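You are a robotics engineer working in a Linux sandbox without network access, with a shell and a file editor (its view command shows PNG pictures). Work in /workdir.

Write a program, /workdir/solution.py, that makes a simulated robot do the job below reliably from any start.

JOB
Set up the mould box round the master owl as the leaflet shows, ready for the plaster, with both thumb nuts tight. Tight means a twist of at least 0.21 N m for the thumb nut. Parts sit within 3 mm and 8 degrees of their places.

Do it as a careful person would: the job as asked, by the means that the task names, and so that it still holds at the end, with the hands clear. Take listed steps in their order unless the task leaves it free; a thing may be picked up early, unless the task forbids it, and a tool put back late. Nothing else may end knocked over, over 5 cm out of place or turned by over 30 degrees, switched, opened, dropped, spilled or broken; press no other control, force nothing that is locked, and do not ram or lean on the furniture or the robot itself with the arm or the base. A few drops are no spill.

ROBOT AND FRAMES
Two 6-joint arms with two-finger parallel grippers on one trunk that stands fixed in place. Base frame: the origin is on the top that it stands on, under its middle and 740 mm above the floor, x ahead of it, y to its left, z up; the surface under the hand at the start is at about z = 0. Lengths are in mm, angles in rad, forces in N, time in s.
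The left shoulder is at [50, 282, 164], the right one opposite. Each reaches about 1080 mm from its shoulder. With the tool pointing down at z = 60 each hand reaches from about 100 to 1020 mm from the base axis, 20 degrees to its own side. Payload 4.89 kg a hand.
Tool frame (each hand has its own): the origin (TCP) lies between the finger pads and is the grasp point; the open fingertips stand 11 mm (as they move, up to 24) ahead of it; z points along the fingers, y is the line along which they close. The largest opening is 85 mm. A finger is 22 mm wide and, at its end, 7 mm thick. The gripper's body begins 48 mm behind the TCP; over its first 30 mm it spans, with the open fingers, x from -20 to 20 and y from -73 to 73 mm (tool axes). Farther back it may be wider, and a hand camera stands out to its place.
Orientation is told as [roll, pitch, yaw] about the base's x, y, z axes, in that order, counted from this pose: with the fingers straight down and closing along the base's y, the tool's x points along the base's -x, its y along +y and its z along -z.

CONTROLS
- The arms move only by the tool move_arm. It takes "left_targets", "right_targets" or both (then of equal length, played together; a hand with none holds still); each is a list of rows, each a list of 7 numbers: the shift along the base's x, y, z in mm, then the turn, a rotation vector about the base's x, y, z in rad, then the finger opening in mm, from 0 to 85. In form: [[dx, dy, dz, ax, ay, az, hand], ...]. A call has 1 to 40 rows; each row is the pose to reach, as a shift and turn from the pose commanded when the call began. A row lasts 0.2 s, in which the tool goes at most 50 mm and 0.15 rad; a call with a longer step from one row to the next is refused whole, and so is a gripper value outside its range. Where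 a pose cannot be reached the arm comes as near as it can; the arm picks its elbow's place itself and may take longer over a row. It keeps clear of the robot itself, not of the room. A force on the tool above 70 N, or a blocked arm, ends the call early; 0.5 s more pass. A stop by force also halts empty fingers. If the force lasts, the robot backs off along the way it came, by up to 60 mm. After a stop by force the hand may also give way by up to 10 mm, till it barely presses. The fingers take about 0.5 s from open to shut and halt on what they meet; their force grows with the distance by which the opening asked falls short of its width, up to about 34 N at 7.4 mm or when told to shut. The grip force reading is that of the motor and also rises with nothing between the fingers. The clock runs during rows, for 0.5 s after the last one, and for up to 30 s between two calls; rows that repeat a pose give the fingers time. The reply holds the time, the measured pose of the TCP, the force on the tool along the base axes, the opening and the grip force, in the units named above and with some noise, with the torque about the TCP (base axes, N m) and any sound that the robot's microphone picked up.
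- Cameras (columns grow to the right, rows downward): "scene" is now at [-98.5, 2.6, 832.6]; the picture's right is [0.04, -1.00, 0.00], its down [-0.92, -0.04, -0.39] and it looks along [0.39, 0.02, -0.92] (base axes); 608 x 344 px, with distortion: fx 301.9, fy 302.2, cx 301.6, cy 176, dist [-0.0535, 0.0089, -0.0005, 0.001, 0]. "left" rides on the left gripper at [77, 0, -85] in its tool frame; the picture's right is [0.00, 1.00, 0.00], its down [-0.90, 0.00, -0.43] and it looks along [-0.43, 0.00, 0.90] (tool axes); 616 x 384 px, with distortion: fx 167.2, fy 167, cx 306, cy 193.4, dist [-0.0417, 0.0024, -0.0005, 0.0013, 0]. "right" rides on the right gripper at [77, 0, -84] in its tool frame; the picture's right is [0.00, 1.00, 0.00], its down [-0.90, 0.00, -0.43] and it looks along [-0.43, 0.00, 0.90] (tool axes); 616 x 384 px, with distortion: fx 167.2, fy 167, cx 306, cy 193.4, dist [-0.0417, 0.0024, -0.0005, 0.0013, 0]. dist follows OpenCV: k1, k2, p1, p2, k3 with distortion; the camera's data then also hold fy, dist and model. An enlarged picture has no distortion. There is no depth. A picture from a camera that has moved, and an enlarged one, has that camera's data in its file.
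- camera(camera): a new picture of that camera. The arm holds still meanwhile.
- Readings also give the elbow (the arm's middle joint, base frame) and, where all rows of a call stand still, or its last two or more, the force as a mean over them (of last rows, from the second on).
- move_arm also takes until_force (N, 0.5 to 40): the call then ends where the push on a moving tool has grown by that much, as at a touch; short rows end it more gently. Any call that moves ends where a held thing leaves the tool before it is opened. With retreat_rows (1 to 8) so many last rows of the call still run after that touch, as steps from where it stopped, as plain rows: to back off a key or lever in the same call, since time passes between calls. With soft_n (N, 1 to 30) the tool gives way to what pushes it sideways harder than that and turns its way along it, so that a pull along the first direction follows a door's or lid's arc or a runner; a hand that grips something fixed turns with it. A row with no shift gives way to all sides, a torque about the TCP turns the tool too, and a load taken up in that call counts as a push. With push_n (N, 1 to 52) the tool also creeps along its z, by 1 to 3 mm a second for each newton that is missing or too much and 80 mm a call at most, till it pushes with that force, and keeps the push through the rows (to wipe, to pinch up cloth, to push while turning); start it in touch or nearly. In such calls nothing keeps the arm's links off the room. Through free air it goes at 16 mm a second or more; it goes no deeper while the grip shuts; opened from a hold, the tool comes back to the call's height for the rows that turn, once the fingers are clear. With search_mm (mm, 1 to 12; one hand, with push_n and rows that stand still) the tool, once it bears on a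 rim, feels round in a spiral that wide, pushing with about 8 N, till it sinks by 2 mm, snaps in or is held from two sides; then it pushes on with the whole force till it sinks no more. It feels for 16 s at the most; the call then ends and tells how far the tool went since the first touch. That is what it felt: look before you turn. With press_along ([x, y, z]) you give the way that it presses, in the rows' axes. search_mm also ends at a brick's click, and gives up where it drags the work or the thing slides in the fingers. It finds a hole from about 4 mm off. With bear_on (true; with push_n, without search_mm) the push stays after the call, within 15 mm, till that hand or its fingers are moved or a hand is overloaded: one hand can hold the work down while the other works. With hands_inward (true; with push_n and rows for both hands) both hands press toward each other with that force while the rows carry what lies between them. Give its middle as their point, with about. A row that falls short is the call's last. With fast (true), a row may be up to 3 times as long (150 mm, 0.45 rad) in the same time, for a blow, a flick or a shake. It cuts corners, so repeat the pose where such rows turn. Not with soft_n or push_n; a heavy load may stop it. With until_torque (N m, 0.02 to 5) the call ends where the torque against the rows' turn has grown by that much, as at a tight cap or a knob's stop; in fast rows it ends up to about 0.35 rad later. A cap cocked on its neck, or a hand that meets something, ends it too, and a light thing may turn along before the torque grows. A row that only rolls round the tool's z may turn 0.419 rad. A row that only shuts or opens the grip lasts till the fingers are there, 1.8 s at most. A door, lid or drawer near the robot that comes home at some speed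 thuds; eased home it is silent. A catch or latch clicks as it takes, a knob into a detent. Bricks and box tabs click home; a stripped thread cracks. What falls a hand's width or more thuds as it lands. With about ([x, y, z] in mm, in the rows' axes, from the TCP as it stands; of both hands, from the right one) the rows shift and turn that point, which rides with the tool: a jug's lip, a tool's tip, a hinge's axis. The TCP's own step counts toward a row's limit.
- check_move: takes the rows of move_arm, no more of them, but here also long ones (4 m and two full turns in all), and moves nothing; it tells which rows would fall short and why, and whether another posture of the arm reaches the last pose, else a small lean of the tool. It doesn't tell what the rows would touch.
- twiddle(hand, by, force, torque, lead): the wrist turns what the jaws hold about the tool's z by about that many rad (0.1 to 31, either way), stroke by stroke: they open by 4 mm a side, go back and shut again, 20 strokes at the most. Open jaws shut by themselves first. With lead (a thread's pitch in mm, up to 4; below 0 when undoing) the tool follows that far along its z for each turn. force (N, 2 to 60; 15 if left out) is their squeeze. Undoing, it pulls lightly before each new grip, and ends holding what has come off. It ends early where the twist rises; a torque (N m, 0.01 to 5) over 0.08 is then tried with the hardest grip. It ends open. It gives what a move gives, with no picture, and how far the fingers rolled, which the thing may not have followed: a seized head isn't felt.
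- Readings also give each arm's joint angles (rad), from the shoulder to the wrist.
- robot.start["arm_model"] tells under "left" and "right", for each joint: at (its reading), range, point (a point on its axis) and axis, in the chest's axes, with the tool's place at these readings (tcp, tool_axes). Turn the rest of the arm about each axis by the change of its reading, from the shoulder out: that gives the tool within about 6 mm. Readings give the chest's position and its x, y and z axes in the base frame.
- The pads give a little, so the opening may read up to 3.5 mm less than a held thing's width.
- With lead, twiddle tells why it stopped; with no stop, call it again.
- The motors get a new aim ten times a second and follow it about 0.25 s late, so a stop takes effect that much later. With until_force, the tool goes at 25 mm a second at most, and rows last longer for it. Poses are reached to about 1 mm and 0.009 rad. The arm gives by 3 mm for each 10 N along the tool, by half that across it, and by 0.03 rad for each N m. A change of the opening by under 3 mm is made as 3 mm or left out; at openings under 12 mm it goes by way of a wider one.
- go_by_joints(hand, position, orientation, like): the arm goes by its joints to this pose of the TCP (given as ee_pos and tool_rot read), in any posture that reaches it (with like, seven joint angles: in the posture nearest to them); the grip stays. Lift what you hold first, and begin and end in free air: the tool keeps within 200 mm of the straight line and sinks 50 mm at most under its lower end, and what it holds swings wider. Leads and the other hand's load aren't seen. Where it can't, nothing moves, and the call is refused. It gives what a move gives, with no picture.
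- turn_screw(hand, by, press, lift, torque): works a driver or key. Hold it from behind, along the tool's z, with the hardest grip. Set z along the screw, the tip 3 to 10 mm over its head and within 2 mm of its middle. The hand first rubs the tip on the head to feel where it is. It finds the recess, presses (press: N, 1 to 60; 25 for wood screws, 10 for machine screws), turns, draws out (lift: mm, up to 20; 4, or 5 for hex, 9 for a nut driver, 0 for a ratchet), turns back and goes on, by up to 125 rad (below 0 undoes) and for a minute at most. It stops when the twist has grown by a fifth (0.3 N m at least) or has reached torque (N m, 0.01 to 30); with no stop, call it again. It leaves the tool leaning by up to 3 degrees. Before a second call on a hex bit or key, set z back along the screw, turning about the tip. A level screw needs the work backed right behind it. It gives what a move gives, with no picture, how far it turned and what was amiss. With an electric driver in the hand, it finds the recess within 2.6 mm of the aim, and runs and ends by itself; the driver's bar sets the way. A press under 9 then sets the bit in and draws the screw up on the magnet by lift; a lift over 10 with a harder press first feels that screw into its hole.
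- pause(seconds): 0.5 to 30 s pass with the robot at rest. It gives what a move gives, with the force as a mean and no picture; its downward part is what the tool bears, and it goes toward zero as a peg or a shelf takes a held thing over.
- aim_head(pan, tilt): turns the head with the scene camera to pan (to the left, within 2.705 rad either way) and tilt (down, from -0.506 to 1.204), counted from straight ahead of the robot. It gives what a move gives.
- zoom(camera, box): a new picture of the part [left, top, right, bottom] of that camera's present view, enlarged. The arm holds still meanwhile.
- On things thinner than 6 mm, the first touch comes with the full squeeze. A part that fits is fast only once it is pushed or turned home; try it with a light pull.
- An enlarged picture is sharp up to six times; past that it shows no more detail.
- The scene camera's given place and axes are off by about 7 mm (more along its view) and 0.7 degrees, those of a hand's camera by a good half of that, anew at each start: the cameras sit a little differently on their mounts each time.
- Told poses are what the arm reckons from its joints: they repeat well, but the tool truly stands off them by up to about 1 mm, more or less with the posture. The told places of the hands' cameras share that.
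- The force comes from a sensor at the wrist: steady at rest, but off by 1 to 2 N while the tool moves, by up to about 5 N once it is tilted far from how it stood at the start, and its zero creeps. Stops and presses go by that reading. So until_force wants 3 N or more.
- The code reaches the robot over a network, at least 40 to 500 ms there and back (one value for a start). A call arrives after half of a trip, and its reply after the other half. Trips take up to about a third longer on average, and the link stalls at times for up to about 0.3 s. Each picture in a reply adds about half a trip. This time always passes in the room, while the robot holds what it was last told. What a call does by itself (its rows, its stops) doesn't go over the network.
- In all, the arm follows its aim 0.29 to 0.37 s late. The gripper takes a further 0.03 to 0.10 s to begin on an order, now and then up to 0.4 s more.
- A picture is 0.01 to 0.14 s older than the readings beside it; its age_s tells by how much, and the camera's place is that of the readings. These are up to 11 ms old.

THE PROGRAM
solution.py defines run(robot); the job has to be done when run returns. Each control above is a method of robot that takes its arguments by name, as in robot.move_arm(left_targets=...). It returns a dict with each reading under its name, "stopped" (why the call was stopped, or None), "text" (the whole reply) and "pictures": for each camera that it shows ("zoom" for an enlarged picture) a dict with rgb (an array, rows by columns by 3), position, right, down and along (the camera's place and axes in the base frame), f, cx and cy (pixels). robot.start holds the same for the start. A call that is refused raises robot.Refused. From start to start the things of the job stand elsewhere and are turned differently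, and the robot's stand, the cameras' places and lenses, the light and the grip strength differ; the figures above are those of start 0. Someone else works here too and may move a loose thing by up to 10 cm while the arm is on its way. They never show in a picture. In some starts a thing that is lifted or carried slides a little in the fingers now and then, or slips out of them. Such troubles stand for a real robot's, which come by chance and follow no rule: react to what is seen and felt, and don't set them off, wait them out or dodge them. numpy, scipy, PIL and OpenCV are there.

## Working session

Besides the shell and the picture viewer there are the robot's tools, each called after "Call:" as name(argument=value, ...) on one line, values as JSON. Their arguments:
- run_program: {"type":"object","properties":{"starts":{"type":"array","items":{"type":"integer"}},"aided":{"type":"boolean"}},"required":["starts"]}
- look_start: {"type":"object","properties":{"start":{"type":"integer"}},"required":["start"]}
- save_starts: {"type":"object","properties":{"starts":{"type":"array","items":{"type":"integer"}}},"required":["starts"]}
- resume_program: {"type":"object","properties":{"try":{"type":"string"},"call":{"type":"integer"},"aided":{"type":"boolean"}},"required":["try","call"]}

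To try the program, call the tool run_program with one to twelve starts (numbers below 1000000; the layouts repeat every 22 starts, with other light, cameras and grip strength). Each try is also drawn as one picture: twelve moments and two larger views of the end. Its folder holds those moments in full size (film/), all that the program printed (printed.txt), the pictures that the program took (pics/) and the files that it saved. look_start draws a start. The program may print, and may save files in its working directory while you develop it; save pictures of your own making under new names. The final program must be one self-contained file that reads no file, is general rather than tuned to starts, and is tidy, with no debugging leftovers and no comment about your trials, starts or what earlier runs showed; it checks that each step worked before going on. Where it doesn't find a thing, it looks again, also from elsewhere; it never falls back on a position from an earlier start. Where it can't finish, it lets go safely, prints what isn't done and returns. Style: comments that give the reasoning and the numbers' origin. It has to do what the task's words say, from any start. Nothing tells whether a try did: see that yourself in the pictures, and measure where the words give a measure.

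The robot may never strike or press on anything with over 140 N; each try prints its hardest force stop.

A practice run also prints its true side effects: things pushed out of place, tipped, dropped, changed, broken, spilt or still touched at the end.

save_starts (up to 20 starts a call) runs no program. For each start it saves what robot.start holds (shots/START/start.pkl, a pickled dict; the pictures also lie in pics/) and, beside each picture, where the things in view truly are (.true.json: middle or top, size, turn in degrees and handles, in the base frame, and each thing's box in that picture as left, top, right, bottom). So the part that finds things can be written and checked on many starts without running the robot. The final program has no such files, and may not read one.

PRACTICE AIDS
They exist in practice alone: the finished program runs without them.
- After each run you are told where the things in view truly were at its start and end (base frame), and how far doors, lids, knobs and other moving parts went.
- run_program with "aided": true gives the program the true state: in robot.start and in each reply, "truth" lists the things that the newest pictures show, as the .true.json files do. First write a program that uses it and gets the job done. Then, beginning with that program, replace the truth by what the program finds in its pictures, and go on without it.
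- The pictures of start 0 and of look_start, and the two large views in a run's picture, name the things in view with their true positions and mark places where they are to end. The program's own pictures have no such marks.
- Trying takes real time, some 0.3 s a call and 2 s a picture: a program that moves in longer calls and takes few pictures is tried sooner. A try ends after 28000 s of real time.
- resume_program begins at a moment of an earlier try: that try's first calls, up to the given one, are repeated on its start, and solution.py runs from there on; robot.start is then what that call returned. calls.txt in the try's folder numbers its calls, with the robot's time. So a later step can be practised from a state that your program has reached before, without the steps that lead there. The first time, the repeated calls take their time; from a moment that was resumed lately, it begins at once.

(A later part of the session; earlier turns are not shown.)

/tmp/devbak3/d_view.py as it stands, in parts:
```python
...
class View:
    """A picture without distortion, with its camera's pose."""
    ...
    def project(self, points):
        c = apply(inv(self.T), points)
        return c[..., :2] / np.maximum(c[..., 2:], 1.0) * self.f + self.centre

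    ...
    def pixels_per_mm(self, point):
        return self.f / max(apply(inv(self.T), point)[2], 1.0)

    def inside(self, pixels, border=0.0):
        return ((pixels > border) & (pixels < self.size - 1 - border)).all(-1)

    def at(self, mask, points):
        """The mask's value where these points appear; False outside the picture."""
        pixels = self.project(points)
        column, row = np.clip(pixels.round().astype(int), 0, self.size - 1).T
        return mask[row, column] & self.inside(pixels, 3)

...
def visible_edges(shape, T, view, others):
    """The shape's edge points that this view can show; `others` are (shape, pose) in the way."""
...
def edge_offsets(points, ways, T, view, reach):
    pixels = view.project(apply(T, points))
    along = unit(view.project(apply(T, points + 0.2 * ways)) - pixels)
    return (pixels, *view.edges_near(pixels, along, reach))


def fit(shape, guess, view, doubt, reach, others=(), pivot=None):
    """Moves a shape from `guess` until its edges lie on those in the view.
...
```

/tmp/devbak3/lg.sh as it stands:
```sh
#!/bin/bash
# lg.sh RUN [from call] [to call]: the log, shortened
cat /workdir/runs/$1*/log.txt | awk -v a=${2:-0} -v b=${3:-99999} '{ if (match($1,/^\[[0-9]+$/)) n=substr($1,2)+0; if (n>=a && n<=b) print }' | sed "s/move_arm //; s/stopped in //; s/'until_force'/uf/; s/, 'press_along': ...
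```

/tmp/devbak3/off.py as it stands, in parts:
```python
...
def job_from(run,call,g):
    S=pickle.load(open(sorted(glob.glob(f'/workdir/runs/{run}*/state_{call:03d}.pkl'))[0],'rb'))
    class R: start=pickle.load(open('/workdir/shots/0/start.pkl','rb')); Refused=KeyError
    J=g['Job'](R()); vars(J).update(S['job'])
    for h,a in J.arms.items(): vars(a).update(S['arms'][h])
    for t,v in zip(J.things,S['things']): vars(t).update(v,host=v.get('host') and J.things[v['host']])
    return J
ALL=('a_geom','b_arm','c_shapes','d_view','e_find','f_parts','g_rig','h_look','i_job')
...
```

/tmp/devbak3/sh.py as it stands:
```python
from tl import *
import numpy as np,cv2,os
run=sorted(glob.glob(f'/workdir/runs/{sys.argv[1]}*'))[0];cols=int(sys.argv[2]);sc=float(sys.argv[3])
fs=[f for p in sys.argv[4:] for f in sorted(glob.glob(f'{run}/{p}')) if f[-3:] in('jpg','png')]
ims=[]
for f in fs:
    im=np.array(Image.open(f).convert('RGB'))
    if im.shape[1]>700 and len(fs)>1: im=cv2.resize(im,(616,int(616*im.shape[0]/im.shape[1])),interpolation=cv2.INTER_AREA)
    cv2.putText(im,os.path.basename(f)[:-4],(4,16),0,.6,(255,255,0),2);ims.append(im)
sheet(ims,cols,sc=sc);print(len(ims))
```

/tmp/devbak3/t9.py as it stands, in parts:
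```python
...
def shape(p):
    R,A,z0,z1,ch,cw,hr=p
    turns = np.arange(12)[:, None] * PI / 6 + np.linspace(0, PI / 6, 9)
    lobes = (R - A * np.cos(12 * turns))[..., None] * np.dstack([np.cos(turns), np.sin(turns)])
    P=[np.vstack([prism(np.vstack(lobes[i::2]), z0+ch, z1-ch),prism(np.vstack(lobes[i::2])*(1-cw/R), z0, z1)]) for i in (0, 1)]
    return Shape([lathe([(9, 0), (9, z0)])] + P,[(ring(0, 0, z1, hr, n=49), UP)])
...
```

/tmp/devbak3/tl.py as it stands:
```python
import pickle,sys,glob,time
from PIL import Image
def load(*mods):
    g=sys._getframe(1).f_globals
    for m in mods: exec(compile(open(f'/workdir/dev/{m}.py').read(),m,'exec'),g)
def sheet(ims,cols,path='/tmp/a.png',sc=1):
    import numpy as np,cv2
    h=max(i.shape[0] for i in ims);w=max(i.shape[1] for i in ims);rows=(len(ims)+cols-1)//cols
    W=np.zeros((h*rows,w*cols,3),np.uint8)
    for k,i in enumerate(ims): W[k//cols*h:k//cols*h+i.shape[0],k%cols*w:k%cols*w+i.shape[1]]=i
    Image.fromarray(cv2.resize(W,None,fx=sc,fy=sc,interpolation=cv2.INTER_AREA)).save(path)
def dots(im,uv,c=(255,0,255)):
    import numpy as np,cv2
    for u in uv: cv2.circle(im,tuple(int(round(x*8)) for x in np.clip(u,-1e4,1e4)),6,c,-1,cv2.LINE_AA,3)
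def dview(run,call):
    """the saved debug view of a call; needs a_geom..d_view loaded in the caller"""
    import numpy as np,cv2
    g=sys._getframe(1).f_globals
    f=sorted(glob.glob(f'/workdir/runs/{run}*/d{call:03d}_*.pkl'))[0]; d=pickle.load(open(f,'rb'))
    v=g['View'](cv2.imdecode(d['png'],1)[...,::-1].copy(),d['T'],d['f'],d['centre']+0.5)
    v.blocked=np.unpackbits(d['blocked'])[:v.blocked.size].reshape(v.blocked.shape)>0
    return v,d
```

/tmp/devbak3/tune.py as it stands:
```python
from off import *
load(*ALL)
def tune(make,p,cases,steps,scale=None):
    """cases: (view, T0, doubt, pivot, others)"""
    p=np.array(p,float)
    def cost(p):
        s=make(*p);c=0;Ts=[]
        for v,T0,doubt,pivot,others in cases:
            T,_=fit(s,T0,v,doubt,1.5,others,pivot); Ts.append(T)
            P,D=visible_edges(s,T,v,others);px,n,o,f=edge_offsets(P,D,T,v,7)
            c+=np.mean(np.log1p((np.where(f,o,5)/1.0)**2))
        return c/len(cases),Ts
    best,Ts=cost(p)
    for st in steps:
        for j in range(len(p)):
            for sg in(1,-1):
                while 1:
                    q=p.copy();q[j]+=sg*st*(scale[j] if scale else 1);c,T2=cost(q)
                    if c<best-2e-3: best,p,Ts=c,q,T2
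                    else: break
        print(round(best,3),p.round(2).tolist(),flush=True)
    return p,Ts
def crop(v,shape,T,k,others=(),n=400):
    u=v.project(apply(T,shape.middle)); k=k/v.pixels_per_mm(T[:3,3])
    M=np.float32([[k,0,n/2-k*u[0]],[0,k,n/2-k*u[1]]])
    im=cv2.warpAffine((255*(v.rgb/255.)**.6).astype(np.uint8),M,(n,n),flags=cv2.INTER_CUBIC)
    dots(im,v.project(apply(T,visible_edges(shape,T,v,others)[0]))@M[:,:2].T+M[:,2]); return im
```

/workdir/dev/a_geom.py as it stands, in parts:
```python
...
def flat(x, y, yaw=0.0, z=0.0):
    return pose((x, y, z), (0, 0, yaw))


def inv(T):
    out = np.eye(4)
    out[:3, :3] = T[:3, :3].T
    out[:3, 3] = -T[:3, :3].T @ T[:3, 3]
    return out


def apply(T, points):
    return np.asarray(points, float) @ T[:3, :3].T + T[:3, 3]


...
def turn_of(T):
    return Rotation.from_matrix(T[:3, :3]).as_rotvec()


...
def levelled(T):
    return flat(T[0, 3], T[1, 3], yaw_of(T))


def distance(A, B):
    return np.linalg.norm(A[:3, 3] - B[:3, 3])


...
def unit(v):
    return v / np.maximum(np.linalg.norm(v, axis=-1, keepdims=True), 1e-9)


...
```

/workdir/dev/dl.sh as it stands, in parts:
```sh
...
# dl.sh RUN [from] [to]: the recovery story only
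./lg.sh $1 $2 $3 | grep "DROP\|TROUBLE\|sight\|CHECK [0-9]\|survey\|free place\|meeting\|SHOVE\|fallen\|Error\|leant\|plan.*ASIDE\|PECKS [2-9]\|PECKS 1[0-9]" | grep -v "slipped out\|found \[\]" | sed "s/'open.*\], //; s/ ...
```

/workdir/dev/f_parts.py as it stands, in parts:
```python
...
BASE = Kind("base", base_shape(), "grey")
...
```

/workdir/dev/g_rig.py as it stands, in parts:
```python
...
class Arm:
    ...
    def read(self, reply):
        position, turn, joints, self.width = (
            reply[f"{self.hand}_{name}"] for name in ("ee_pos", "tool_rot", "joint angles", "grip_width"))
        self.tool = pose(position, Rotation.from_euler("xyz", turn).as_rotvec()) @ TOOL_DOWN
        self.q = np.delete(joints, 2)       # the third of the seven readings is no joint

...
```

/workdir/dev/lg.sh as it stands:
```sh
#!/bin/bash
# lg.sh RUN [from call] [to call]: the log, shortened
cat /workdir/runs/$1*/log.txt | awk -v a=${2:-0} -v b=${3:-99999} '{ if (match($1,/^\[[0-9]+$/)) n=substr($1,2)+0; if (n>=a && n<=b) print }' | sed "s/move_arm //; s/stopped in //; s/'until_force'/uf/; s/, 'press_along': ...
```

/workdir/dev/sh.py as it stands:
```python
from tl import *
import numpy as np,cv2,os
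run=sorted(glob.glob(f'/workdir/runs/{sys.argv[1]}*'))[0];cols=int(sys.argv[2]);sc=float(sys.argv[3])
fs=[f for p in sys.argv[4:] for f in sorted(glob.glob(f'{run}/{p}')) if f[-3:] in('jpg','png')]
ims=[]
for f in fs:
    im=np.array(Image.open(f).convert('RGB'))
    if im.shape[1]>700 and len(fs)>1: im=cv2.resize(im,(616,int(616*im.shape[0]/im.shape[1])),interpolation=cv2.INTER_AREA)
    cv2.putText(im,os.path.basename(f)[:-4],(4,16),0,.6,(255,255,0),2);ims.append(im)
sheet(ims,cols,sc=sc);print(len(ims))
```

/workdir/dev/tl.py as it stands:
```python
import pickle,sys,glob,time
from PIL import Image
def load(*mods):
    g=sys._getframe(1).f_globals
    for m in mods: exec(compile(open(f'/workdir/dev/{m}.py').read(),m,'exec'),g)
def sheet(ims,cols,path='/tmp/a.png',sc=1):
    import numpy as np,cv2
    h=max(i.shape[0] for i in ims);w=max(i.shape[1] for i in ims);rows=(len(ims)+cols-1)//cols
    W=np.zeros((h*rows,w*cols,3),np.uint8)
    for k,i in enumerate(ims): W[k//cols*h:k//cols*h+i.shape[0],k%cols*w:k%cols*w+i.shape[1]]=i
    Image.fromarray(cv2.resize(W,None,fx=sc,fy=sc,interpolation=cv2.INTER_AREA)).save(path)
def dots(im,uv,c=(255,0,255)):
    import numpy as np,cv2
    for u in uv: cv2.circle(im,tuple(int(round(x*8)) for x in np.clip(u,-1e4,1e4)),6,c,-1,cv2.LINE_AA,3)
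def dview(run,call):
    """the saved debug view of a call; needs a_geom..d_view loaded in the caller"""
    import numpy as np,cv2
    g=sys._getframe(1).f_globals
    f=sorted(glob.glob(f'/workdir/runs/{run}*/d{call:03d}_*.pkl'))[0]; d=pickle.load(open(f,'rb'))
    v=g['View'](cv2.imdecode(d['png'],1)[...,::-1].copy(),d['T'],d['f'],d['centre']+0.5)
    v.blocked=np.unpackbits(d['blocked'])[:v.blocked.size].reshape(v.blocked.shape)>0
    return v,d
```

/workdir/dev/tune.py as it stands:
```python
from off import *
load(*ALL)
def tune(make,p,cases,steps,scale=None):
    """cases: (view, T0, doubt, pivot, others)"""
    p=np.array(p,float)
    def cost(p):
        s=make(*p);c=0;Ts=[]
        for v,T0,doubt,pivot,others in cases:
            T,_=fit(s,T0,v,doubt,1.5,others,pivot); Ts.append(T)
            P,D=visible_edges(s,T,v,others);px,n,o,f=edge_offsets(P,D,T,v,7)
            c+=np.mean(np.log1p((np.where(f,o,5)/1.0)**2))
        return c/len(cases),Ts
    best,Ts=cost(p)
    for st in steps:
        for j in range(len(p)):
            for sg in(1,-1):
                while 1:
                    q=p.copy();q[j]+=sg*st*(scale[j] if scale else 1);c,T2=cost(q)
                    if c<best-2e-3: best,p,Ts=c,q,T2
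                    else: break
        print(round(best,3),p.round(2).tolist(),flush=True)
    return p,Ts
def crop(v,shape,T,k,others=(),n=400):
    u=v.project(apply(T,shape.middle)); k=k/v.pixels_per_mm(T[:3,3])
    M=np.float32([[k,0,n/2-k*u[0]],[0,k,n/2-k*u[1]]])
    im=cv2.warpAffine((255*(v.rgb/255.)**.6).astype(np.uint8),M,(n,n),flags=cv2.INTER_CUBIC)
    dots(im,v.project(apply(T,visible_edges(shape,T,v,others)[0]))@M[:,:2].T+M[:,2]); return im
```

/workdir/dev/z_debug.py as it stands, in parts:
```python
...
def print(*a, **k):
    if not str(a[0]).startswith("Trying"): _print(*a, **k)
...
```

```bash
cd /workdir/dev; W=170 ./lg.sh 041_start51 52 135 | grep -v "uf:\|  grip\|survey"; ls ../runs/041_start51/pics | head -5; ls ../runs/041_start51/pics | wc -l; sed -n '68,76p' ../runs/041_start51/calls.txt | cut -c1-130
```

```text
[58 76s] calib [-1.09 3.4 -3.34] [-8.84 -1.37 -2.75] tilt [-0.53 0.34] rms 0.14 max 0.45 n 5
[58 76s] plan 0.3s 0 clay half [ 327. -183. -0.] ('right', 'lean', 0.0, 'open', 39, 'park', [-0.2, 1.6], 'seat', 'down', array([-0., -0., -1.]))
[63 85s] sight clay half (1.02 1.66 -0.00 | 0 -0 -1)[-0. -0. -1.] q 1.00
[63 85s] plan 0.3s 0 clay half [ 328. -185. -0.] ('right', 'lean', 0.0, 'open', 39, 'park', [-0.2, 1.6], 'seat', 'down', array([-0., -0., -1.]))
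[67 93s] grip 23.1 26.8 [-0.5, -0.3, 0.9]
[85 114s] TROUBLE the base was not seen where it had been
[85 114s] base (0.01 -0.07 0.00 | -0 -0 0) z 0.00 e 0.00
[85 114s] lined up (-625.93 -348.99 323.17 | -5 -0 -2034)
[85 114s] PECKS 0
[102 137s] TROUBLE the base was not seen where it had been
[102 137s] base (0.00 0.00 -0.00 | -0 0 0) z 0.00 e 0.00
[102 137s] lined up (-625.93 -348.85 322.80 | 8 -8 -2031)
[102 137s] PECKS 0
[102 137s] free place 1.8s [ 467.52 -430.21 0. ]
[105 149s] held (1.45 0.73 0.02 | -1 -0 14) e 0.92 w 23.1 off seat (-533.59 -311.10 47.33 | -1 -3 493)
[107 157s] let go at (-531.72 -310.26 -22.10 | 0 -2 509)
[110 164s] plan 0.2s 0 clay half [ 468. -430. 0.] ('right', 'lean', 0.0, 'open', 39, 'park', [-0.2, 1.6], 'seat', 'down', array([-0., -0., -1.]))
[113 167s] sight clay half (-0.33 -0.04 -0.00 | 0 0 -3)[ 0. -0. -1.] q 1.00
[113 167s] plan 0.2s 0 clay half [ 468. -430. -0.] ('right', 'lean', 0.0, 'open', 39, 'park', [-0.2, 1.6], 'seat', 'down', array([ 0., -0., -1.]))
[117 174s] grip 23.1 27.0 [-0.7, 0.3, 1.4]
[135 194s] TROUBLE the base was not seen where it had been
[135 194s] base (0.01 0.00 -0.00 | -0 0 -0) z 0.00 e 0.00
[135 194s] lined up (-626.04 -349.25 323.04 | 3 -1 -2031)
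[135 194s] PECKS 0
000_left.json
000_left.png
000_right.json
000_right.png
000_scene.json
444
68 95.0 s move_arm
69 95.4 s check_move
70 100.8 s move_arm
71 101.1 s check_move
72 104.7 s move_arm
73 105.0 s zoom
74 108.8 s move_arm
75 109.2 s check_move
76 114.3 s move_arm
```

```bash
cd /workdir/runs/041_start51; ls pics | grep png | awk -F_ '$1>=60 && $1<=230' | tr '\n' ' ' | cut -c1-900; grep -n zoom calls.txt | awk '$1+0>70 && $1+0<226 {print $1}' | tr '\n' ' '
```

```text
061_zoom.png 065_zoom.png 068_zoom.png 075_zoom.png 088_zoom.png 093_zoom.png 095_zoom.png 096_zoom.png 097_zoom.png 098_zoom.png 099_zoom.png 100_zoom.png 101_zoom.png 102_zoom.png 108_zoom.png 113_zoom.png 114_zoom.png 115_zoom.png 116_zoom.png 117_zoom.png 119_zoom.png 120_zoom.png 121_zoom.png 122_zoom.png 126_zoom.png 136_zoom.png 147_zoom.png 152_zoom.png 153_zoom.png 154_zoom.png 155_zoom.png 156_zoom.png 157_zoom.png 158_zoom.png 159_zoom.png 160_zoom.png 166_zoom.png 171_zoom.png 172_zoom.png 173_zoom.png 174_zoom.png 175_zoom.png 176_zoom.png 177_zoom.png 178_zoom.png 179_zoom.png 185_zoom.png 190_zoom.png 191_zoom.png 192_zoom.png 193_zoom.png 194_zoom.png 195_zoom.png 196_zoom.png 197_zoom.png 198_zoom.png 202_zoom.png 211_zoom.png 222_zoom.png 226_zoom.png 227_zoom.png 228_zoom.png 229_zoom.png 230_zoom.png 
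73:73 77:77 78:78 79:79 80:80 81:81 82:82 83:83 84:84 85:85 90:90 94:94 95:95 96:96 97:97 98:98 99:99 100:100 101:101 102:102 105:105 113:113 123:123 127:127 128:128 129:129 130:130 131:131 132:132 133:133 134:134 135:135 140:140 144:144 145:145 146:146 147:147 148:148 149:149 150:150 151:151 152:152 157:157 161:161 162:162 163:163 164:164 165:165 166:166 167:167 168:168 169:169 172:172 180:180 190:190 194:194 195:195 196:196 197:197 198:198 199:199 200:200 201:201 202:202 207:207 211:211 212:212 213:213 214:214 215:215 216:216 217:217 218:218 219:219 224:224 225:225 
```

```bash
cd /workdir/dev; python sh.py 041_start51 2 1 'pics/088_zoom.png' 'pics/108_zoom.png' 'pics/147_zoom.png' 'pics/166_zoom.png' 'd224_base.jpg' 'd227_base.jpg'
```

```text
6
```

View /tmp/a.png

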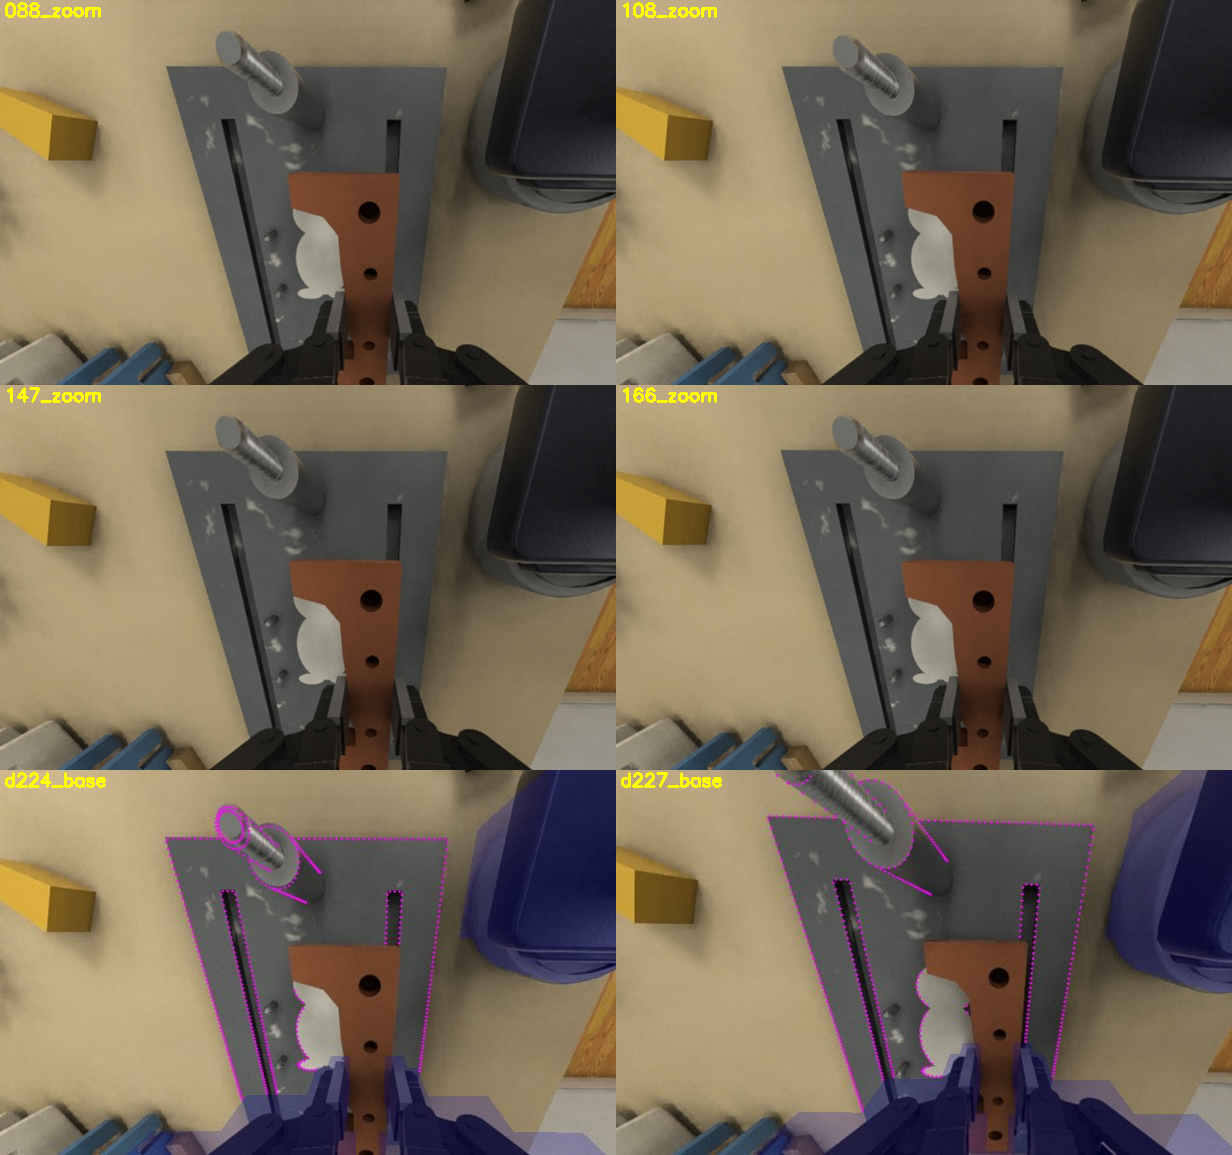

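```bash
cd /workdir/dev; cat off.py; W=170 ./lg.sh 041_start51 0 58 | grep "calib\|table"; W=170 ./lg.sh 041_start51 224 234 | grep base;  W=170 ./lg.sh 041_start50 140 175 | grep "base\|plan"
```

```text
from tl import *
import numpy as np
def job_from(run,call,g):
    S=pickle.load(open(sorted(glob.glob(f'/workdir/runs/{run}*/state_{call:03d}.pkl'))[0],'rb'))
    class R: start=pickle.load(open('/workdir/shots/0/start.pkl','rb')); Refused=KeyError
    J=g['Job'](R()); vars(J).update(S['job'])
    for h,a in J.arms.items(): vars(a).update(S['arms'][h])
    for t,v in zip(J.things,S['things']): vars(t).update(v,host=v.get('host') and J.things[v['host']])
    return J
ALL=('a_geom','b_arm','c_shapes','d_view','e_find','f_parts','g_rig','h_look','i_job')
np.set_printoptions(precision=2,suppress=True,linewidth=170)
def layout(s,g):
    class R: start=pickle.load(open(f'/workdir/shots/{s}/start.pkl','rb')); Refused=KeyError
    J=g['Job'](R()); L=pickle.load(open(f'/workdir/dev/lay_{s}.pkl','rb')); J.set_table(*L['table'])
    for t,T in zip(J.things,L['T']): t.T=T
    return J
def replay(run,g,first=2):
    """a Job whose robot replays the scene pictures of a run from call `first` on"""
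    import json
    d=sorted(glob.glob(f'/workdir/runs/{run}*'))[0]; s=int(d.split('start')[-1])%22
    def pic(n,name):
        p=json.load(open(f'{d}/pics/{n:03d}_{name}.json')); p['rgb']=np.array(Image.open(f'{d}/pics/{n:03d}_{name}.png').convert('RGB')); return p
    class R:
        start=pickle.load(open(f'/workdir/shots/{s if s<12 else 0}/start.pkl','rb')); Refused=KeyError; n=first
        def aim_head(self,**k): return {}
        def camera(self,**k): return dict(pictures=dict(scene=pic(first,'scene')))
        def zoom(self,**k): self.n+=1; return dict(pictures=dict(zoom=pic(self.n,'zoom')))
    return g['Job'](R())
[32 44s] calib [-4.17 4.74 -2.47] [-3.56 -5.27 5.81] tilt [-0.27 -0.28] rms 0.11 max 0.27 n 5
[32 44s] table [ -77.14 -546.56 745.39 648.43] base [150.26 96.95] 90.8
[58 76s] calib [-1.09 3.4 -3.34] [-8.84 -1.37 -2.75] tilt [-0.53 0.34] rms 0.14 max 0.45 n 5
[224 333s] base (-1.52 -0.77 -0.12 | 1 3 -2) z -0.12 e 0.57
[227 336s] base (-0.58 0.11 0.21 | -1 -3 1) z 0.09 e 0.93
[233 344s] base (0.05 -0.04 -0.04 | 1 -1 0) z 0.06 e 0.93
[147 226s] plan 0.2s 1 clay half [ 541. -426. 0.] ('right', 'lean', 0.0, 'open', 39, 'park', [-0.05, 1.6], 'seat', 'down', array([ 0., -0., -1.]))
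[150 230s] plan 0.2s 1 clay half [ 543. -427. -0.] ('right', 'lean', 0.0, 'open', 39, 'park', [-0.05, 1.6], 'seat', 'down', array([-0., -0., -1.]))
[170 254s] survey 1.2s found [('base', 331, -38), ('clay half', 331, -38)] missing []
[170 254s] TROUBLE the base was not seen where it had been
[170 254s] base (0.26 -0.46 -0.12 | 1 1 0) z -0.00 e 0.00
[173 264s] base (-0.15 1.13 -0.31 | -1 -2 1) z -0.31 e 0.61
```

```bash
cd /workdir/dev; cat tl.py; cat > /tmp/t5.py <<'E'
from off import *
load(*ALL)
def vw(f):
    D=pickle.load(open(f,'rb')); rgb=cv2.imdecode(D['png'],1)[...,::-1].copy()
    v=View(rgb,D['T'],D['f'],D['centre']+0.5); v.blocked=np.unpackbits(D['blocked'])[:rgb.shape[0]*rgb.shape[1]].reshape(rgb.shape[:2])>0
    return D,v
J=job_from('026_start28',332,globals())
for f,g in (('041_start51/d224','041_start51/d227'),('041_start50/d173','041_start50/d176')):
    D,v=vw(f'/workdir/runs/{f}_base.pkl'); G,_=vw(f'/workdir/runs/{g}_base.pkl')
    good=G['things'][1][1]; prior=D['before'][1]
    others=[(t.kind.shape,T) for t,T in zip(J.things,D['before']) if T is not None and t.kind is not BASE]
    print('faint',v.faintest_edge,'arm',D['arms']['right'][0][:3,3])
    for name,T0 in (('prior',levelled(prior)),('good',levelled(good))):
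      for doubt in ((3,3,.7,.002,.002,.02),(3,3,3,.002,.002,.02),(3,3,3,.02,.02,.02)):
        T,e=fit(BASE.shape,T0,v,doubt,2.5,others); d=inv(good)@T
        print(name,doubt,round(e,2),d[:3,3],1000*turn_of(d))
E
PYTHONPATH=.:$PYTHONPATH python /tmp/t5.py
```

```text
import pickle,sys,glob,time
from PIL import Image
def load(*mods):
    g=sys._getframe(1).f_globals
    for m in mods: exec(compile(open(f'/workdir/dev/{m}.py').read(),m,'exec'),g)
def sheet(ims,cols,path='/tmp/a.png',sc=1):
    import numpy as np,cv2
    h=max(i.shape[0] for i in ims);w=max(i.shape[1] for i in ims);rows=(len(ims)+cols-1)//cols
    W=np.zeros((h*rows,w*cols,3),np.uint8)
    for k,i in enumerate(ims): W[k//cols*h:k//cols*h+i.shape[0],k%cols*w:k%cols*w+i.shape[1]]=i
    Image.fromarray(cv2.resize(W,None,fx=sc,fy=sc,interpolation=cv2.INTER_AREA)).save(path)
def dots(im,uv,c=(255,0,255)):
    import numpy as np,cv2
    for u in uv: cv2.circle(im,tuple(int(round(x*8)) for x in np.clip(u,-1e4,1e4)),6,c,-1,cv2.LINE_AA,3)
def dview(run,call):
    """the saved debug view of a call; needs a_geom..d_view loaded in the caller"""
    import numpy as np,cv2
    g=sys._getframe(1).f_globals
    f=sorted(glob.glob(f'/workdir/runs/{run}*/d{call:03d}_*.pkl'))[0]; d=pickle.load(open(f,'rb'))
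    v=g['View'](cv2.imdecode(d['png'],1)[...,::-1].copy(),d['T'],d['f'],d['centre']+0.5)
    v.blocked=np.unpackbits(d['blocked'])[:v.blocked.size].reshape(v.blocked.shape)>0
    return v,d
faint 5.0 arm [116.9  96.   99.7]
prior (3, 3, 0.7, 0.002, 0.002, 0.02) 0.88 [ 0.08 -0.09 -0.17] [ 0.47  2.3  -0.42]
prior (3, 3, 3, 0.002, 0.002, 0.02) 0.87 [ 0.09 -0.09 -0.18] [ 0.53  2.24 -0.4 ]
prior (3, 3, 3, 0.02, 0.02, 0.02) 0.76 [ 0.   -0.15 -0.38] [ 0.13  6.79 -1.5 ]
good (3, 3, 0.7, 0.002, 0.002, 0.02) 0.9 [-0.01 -0.03  0.07] [ 1.19 -0.86  0.35]
good (3, 3, 3, 0.002, 0.002, 0.02) 0.9 [-0.   -0.02  0.08] [ 1.19 -0.89  0.36]
good (3, 3, 3, 0.02, 0.02, 0.02) 0.9 [ 0.02 -0.02  0.1 ] [ 1.52 -1.35  0.29]
faint 5.5338726 arm [297.3 -35.1  99.3]
prior (3, 3, 0.7, 0.002, 0.002, 0.02) 0.6 [ 0.1  -0.43  0.2 ] [-0.39 -1.56  0.24]
prior (3, 3, 3, 0.002, 0.002, 0.02) 0.6 [ 0.05 -0.43  0.18] [-0.48 -1.73  0.31]
prior (3, 3, 3, 0.02, 0.02, 0.02) 0.55 [ 0.47 -0.52 -0.19] [8.64 2.04 1.63]
good (3, 3, 0.7, 0.002, 0.002, 0.02) 0.59 [-0.01 -0.37  0.3 ] [-0.76 -1.33 -0.54]
good (3, 3, 3, 0.002, 0.002, 0.02) 0.59 [-0.01 -0.38  0.27] [-0.69 -1.44 -0.38]
good (3, 3, 3, 0.02, 0.02, 0.02) 0.6 [ 0.26 -0.38  0.16] [-3.86 -4.39 -1.1 ]
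```

```bash
cd /workdir/dev; cat > /tmp/t6.py <<'E'
from off import *
import json
load(*ALL)
J=job_from('026_start28',332,globals())
def marks(v,T,others):
    im=v.rgb.copy(); pts,ways=visible_edges(BASE.shape,T,v,others); sc=v.pixels_per_mm(apply(T,BASE.shape.middle)); near=max(1.2,.4*sc)
    px,across,off,found=edge_offsets(pts,ways,T,v,near+1); ok=found&(np.abs(off)<near)
    dots(im,px[ok],(0,255,0)); dots(im,px[found&~ok],(255,0,255)); dots(im,px[~found],(255,0,0)); print(len(pts),'scale',sc,'high pts',(pts[:,2]>30).mean())
    return im
ims=[]
for run,a,b in (('041_start51',224,227),('041_start50',173,176)):
    v,D=dview(run,a); _,G=dview(run,b); good=G['things'][1][1]
    others=[(t.kind.shape,T) for t,T in zip(J.things,D['before']) if T is not None and t.kind is not BASE]
    ims+=[marks(v,D['things'][1][1],others),marks(v,good,others)]
sheet(ims,2)
E
PYTHONPATH=.:$PYTHONPATH python /tmp/t6.py
```

```text
454 scale 1.5567561847924152 high pts 0.31497797356828194
454 scale 1.5622492126632932 high pts 0.31497797356828194
431 scale 1.561407765416472 high pts 0.33874709976798145
427 scale 1.5590822393941273 high pts 0.34192037470725994
```

View /tmp/a.png

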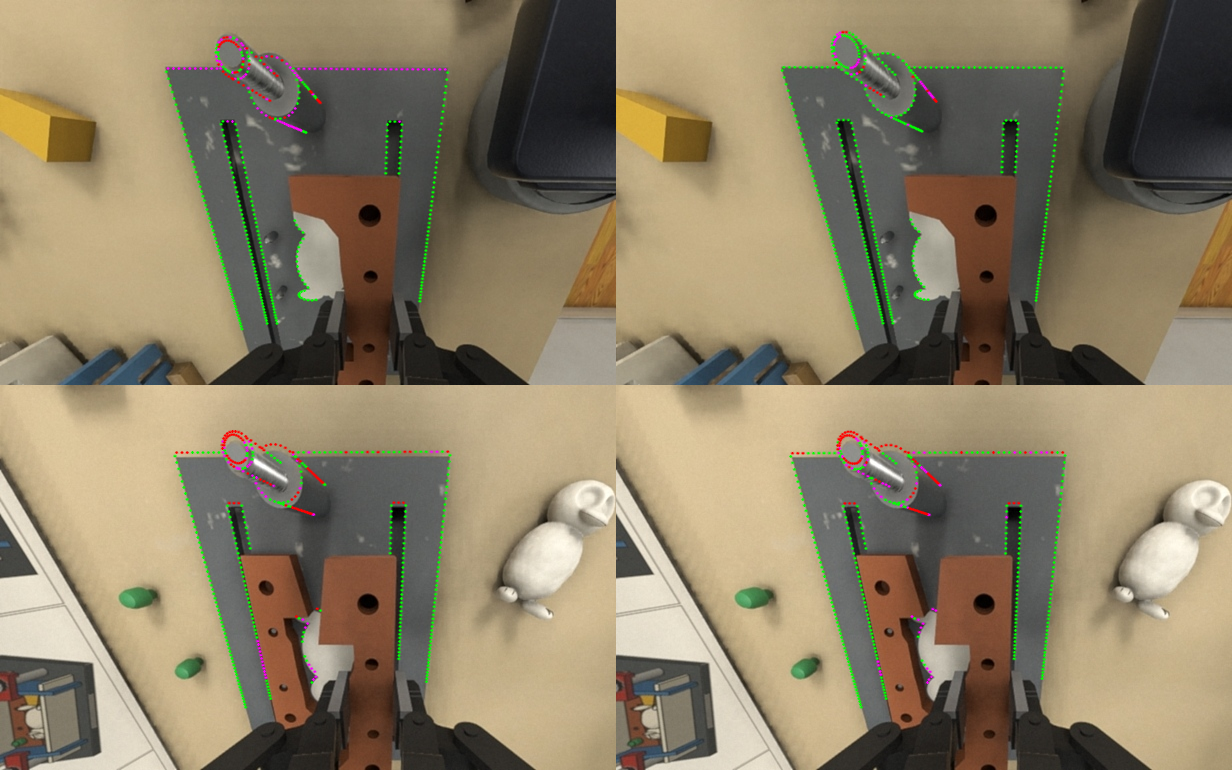

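```bash
cd /workdir/dev; cat > /tmp/t7.py <<'E'
from off import *
import os,re
load(*ALL)
J=job_from('026_start28',332,globals())
def bf(shape,trials,view,doubt,others):
    best=trials[0][0],0.
    for g,r in trials:
        T,e=fit(shape,g,view,doubt,r,others)
        best=(T,e) if e>best[1]+.06 else best
        if best[1]>.85: break
    return best
rows=[]
for f in sorted(glob.glob('/workdir/runs/041_start*/d*_base.pkl')):
    run=f.split('/')[-2]; call=int(f.split('/')[-1][1:4]); v,D=dview(run,call)
    others=[(t.kind.shape,T) for t,T in zip(J.things,D['before']) if T is not None and t.kind is not BASE]
    good=D['things'][1][1]; doubt=(3,3,.7,.002,.002,.02)
    if len(rows)>=0 and call%4: continue
    T0,e0=bf(BASE.shape,[(good,2.5),(good,5)]+[(good@flat(x,y),2.5) for x in(0,2.5,-2.5) for y in (0,2.5,-2.5)],v,doubt,others)
    out=[]
    for off in ((2.2,0),(-2.2,0),(0,2.2),(1.5,-3),(4,1)):
        s=levelled(T0)@flat(*off)
        old=bf(BASE.shape,[(s@flat(x,y),2.5) for x in(0,5,-5) for y in (0,5,-5)],v,doubt,others)
        new=bf(BASE.shape,[(s,2.5),(s,6)]+[(s@flat(x,y),2.5) for x in(0,4,-4) for y in (0,4,-4)][1:],v,doubt,others)
        new2=bf(BASE.shape,[(s,5),(s,2.5)]+[(s@flat(x,y),2.5) for x in(0,4,-4) for y in (0,4,-4)][1:],v,doubt,others)
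        out.append([distance(r[0],T0) for r in (old,new,new2)])
    rows.append((e0,distance(T0,good),*np.max(out,0),*np.mean(out,0)))
    if max(rows[-1][1:5])>.6 or e0<.8: print(run,call,np.array(rows[-1][:5]),flush=True)
R=np.array(rows); print(len(R),'mean',R.mean(0),'min e',R[:,0].min())
E
PYTHONPATH=.:$PYTHONPATH timeout 560 python /tmp/t7.py | tail -32
```

```text
041_start44 388 [0.91 0.02 0.9  0.03 0.09]
041_start44 460 [0.97 0.04 0.61 0.03 0.03]
041_start45 88 [0.86 0.01 1.32 0.16 0.03]
041_start45 300 [0.89 0.03 1.8  0.17 0.03]
041_start45 420 [0.86 0.08 1.86 0.08 0.05]
041_start45 448 [1.   0.01 0.02 0.02 0.8 ]
041_start46 140 [0.96 0.02 1.32 0.04 0.01]
041_start46 268 [0.93 0.03 7.82 0.04 0.04]
041_start46 288 [0.88 0.06 1.53 0.06 0.14]
041_start46 312 [0.89 0.01 1.14 0.02 0.02]
041_start46 376 [0.92 0.02 0.6  0.6  0.01]
041_start46 408 [0.75 0.04 2.58 1.28 1.25]
041_start47 264 [0.89 0.15 1.55 0.08 0.07]
041_start47 276 [0.89 0.14 1.69 0.09 0.09]
041_start47 344 [0.9  0.07 1.04 0.04 0.29]
041_start50 176 [0.9  2.02 2.   0.05 0.14]
041_start50 404 [0.9  0.05 1.67 0.41 0.05]
041_start50 536 [0.76 0.3  3.21 1.5  1.49]
041_start50 572 [0.72 0.39 2.8  3.   3.04]
041_start51 224 [0.89 0.69 1.75 0.1  0.1 ]
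041_start51 248 [0.94 0.03 1.65 0.41 0.12]
041_start51 432 [0.87 0.01 0.6  0.04 0.04]
041_start51 444 [0.87 0.02 0.95 0.04 0.04]
71 mean [0.91 0.08 0.61 0.15 0.14 0.21 0.1  0.08] min e 0.724180794921925
```

```bash
cd /workdir/dev; W=120 ./lg.sh 041_start50 525 600 | grep -v "uf:\|  grip\|survey\|twiddle" | sed 's/off seat.*//'; W=120 ./lg.sh 041_start50 | grep -B7 "PECKS 12" | head -0; python - <<'E'
s=open('/tmp/t6.py').read()
s=s[:s.index('ims=[]')]+'''ims=[]
for run,a in (('041_start46',408),('041_start50',533),('041_start50',536),('041_start50',572)):
    v,D=dview(run,a)
    others=[(t.kind.shape,T) for t,T in zip(J.things,D['before']) if T is not None and t.kind is not BASE]
    ims+=[marks(v,D['things'][1][1],others)]
sheet(ims,2)
'''
open('/tmp/t8.py','w').write(s)
E
PYTHONPATH=.:$PYTHONPATH python /tmp/t8.py
```

```text
[525 793s] sight thumb nut (2.72 1.72 0.00 | 0 0 -11)[ 0. -0. -1.] q 0.86
[525 793s] plan 0.2s 14 thumb nut [199. 144. 0.] ('right', 'lean', 0.0, 'open', 45.1, 'park', [-0.05, 1.6], 'seat', 'dow
[529 801s] grip 29.7 26.7 [0.8, -0.7, 1.2]
[533 807s] base (0.19 0.96 1.18 | 4 -1 -2) z 1.23 e 0.64
[534 807s] held (-0.22 -0.82 -0.02 | 1 -0 5) e 0.81 w 29.7 
[536 810s] base (1.26 0.19 -1.49 | -3 -1 2) z -0.26 e 0.77
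[537 810s] held (-0.14 0.29 0.05 | -0 -1 1) e 0.80 w 29.7 
[538 813s] lined up (0.55 0.34 21.73 | 5 2 -0)
[569 857s] TROUBLE the thumb nut does not go in
[569 857s] PECKS 16
[572 859s] base (-1.26 0.20 1.46 | 3 1 -3) z 1.20 e 0.69
[573 859s] held (1.21 -0.13 -0.33 | 0 -48 27) e 0.80 w 29.7 
[575 862s] base (0.38 -0.07 -0.72 | -1 1 3) z 0.47 e 0.64
[576 862s] held (0.22 -0.04 0.00 | -1 -7 7) e 0.79 w 29.7 
[577 865s] lined up (0.06 0.61 21.62 | 2 -2 0)
[586 879s] PECKS 5
[592 1045s] base (-0.64 -2.25 -0.29 | -2 -0 -5) z 0.18 e 0.88
[593 1045s] CHECK 14 thumb nut True (-0.37 -0.19 -0.13 | 1 3 -0) e 0.90
[593 1045s] plan 0.2s 15 thumb nut [457. 145. 0.] ('right', 'lean', 0.0, 'open', 45.1, 'park', [-0.05, 1.6], 'seat', 'do
[596 1049s] sight thumb nut (2.04 2.59 -0.00 | 0 0 -16)[ 0. -0. -1.] q 0.83
[596 1049s] plan 0.2s 15 thumb nut [459. 148. -0.] ('right', 'lean', 0.0, 'open', 45.1, 'park', [-0.05, 1.6], 'seat', 'd
[600 1057s] grip 29.7 26.5 [1.1, -1.1, 1.0]
183 scale 1.5844383159980497 high pts 0.11475409836065574
349 scale 1.7022843708200204 high pts 0.24355300859598855
178 scale 1.8724840686996653 high pts 0.07865168539325842
301 scale 1.6878679296383747 high pts 0.292358803986711
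```

View /tmp/a.png

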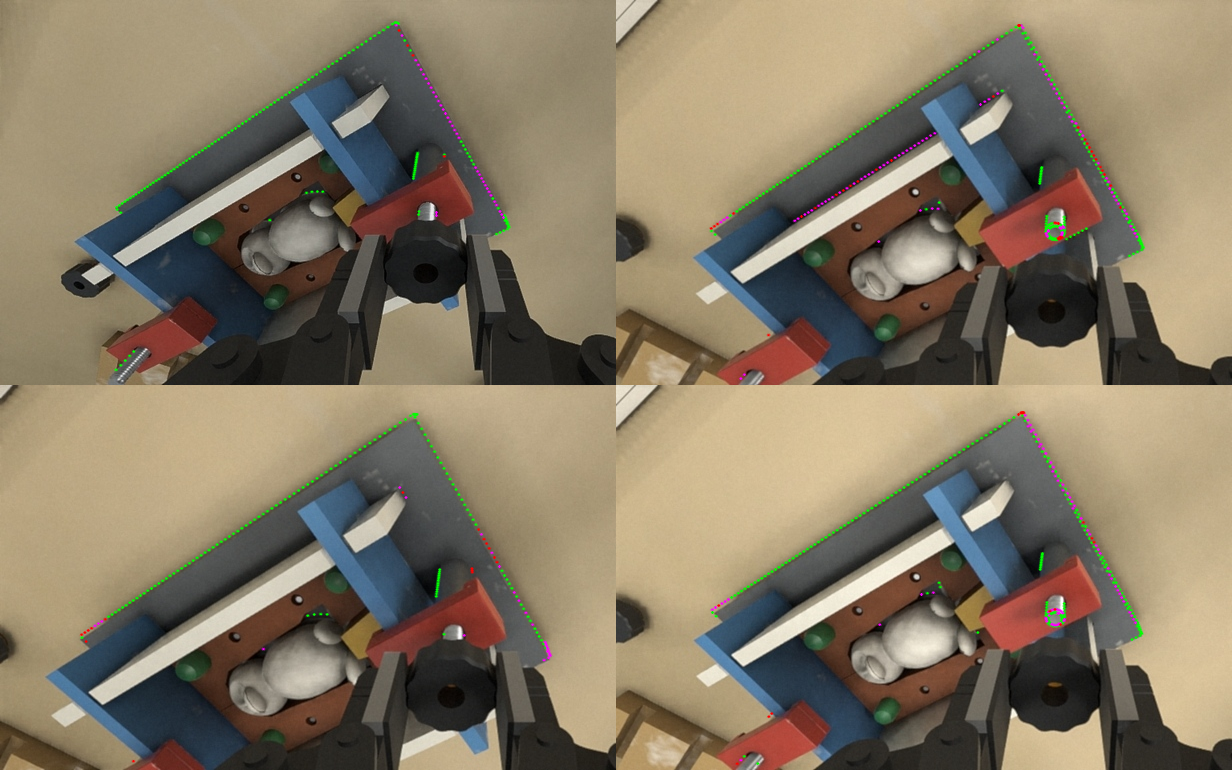

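```bash
cd /workdir/dev; cat > /tmp/t9.py <<'E'
from off import *
load(*ALL)
np.set_printoptions(precision=0)
for run in ('041_start50','041_start51','041_start46','041_start45','041_start44','041_start47'):
  for f in sorted(glob.glob(f'/workdir/runs/{run}/d*_check*.pkl'))[:1]+sorted(glob.glob(f'/workdir/runs/{run}/d*_base.pkl'))[4:5]:
    v,D=dview(run,int(f.split('/')[-1][1:4])); T=D['things'][1][1]; best=None
    for a,b in (((120,-60),(120,60)),((-120,-60),(-120,60)),((-60,78),(60,78)),((-60,-78),(60,-78))):
        P=apply(T,np.c_[np.linspace(a,b,60),np.full(60,22)]); px=v.project(P); ok=v.inside(px,12)&v.at(~v.blocked,P)
        if ok.sum()<25: continue
        al=unit(px[-1]-px[0]); ac=np.array([-al[1],al[0]]); g=(px[ok,None]+np.arange(-9,10)[:,None]*ac).astype(np.float32)
        c=np.median(cv2.remap(v.smooth,g[...,0],g[...,1],cv2.INTER_LINEAR),0); st=(c[2:]-c[:-2]).sum(1)/1.73
        st*=np.sign(st[np.abs(st).argmax()])
        if best is None or st.max()>best.max(): best=st
    if best is not None: print(run[-2:],f.split('/')[-1][:10],'f %d'%v.f,best.round().astype(int))
E
PYTHONPATH=.:$PYTHONPATH python /tmp/t9.py
```

```text
50 d130_check f 447 [ 1 -1  0  0  0  0  2 16 34 33 13  0  0  3  2  2  2]
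50 d176_base. f 223 [ 3  4  4  4  3  3 18 54 75 48 11 -1 -1  0  0 -1  0]
51 d234_check f 454 [ 0 -1 -1  0  0 -1  3 24 50 44 17  1  1  3  4  3  3]
51 d248_base. f 217 [ 1  1  2  2  1  1 12 40 56 35 10  4  5  5  6  6  4]
46 d087_check f 406 [ 0  1  0 -1 -1 -2  1 28 60 45 10  1  3  4  4  4  3]
46 d101_base. f 184 [ 5  5  5  5  4  2  7 44 76 49  8 -2 -1  0  0  0  1]
45 d098_check f 447 [-1  0  0  0 -1 -2  1 25 59 49 13  0  1  3  3  4  4]
45 d112_base. f 214 [ 2  2  1  1  1 -1  3 30 52 34  5 -2 -1  0  0  0  0]
44 d088_check f 468 [ 0  0  1  1  0 -1 11 42 60 39 10  0  1  2  1  2  2]
44 d102_base. f 219 [ 3  3  3  4  4  3 13 44 66 48 14  0 -1 -1 -1  0  0]
47 d081_check f 467 [ 0 -1 -1  1  1 -2  8 43 63 34  4 -1  2  4  5  5  4]
47 d097_base. f 211 [ 3  3  4  4  3  0  7 41 70 47  9 -2 -1  0  0  0  0]
```

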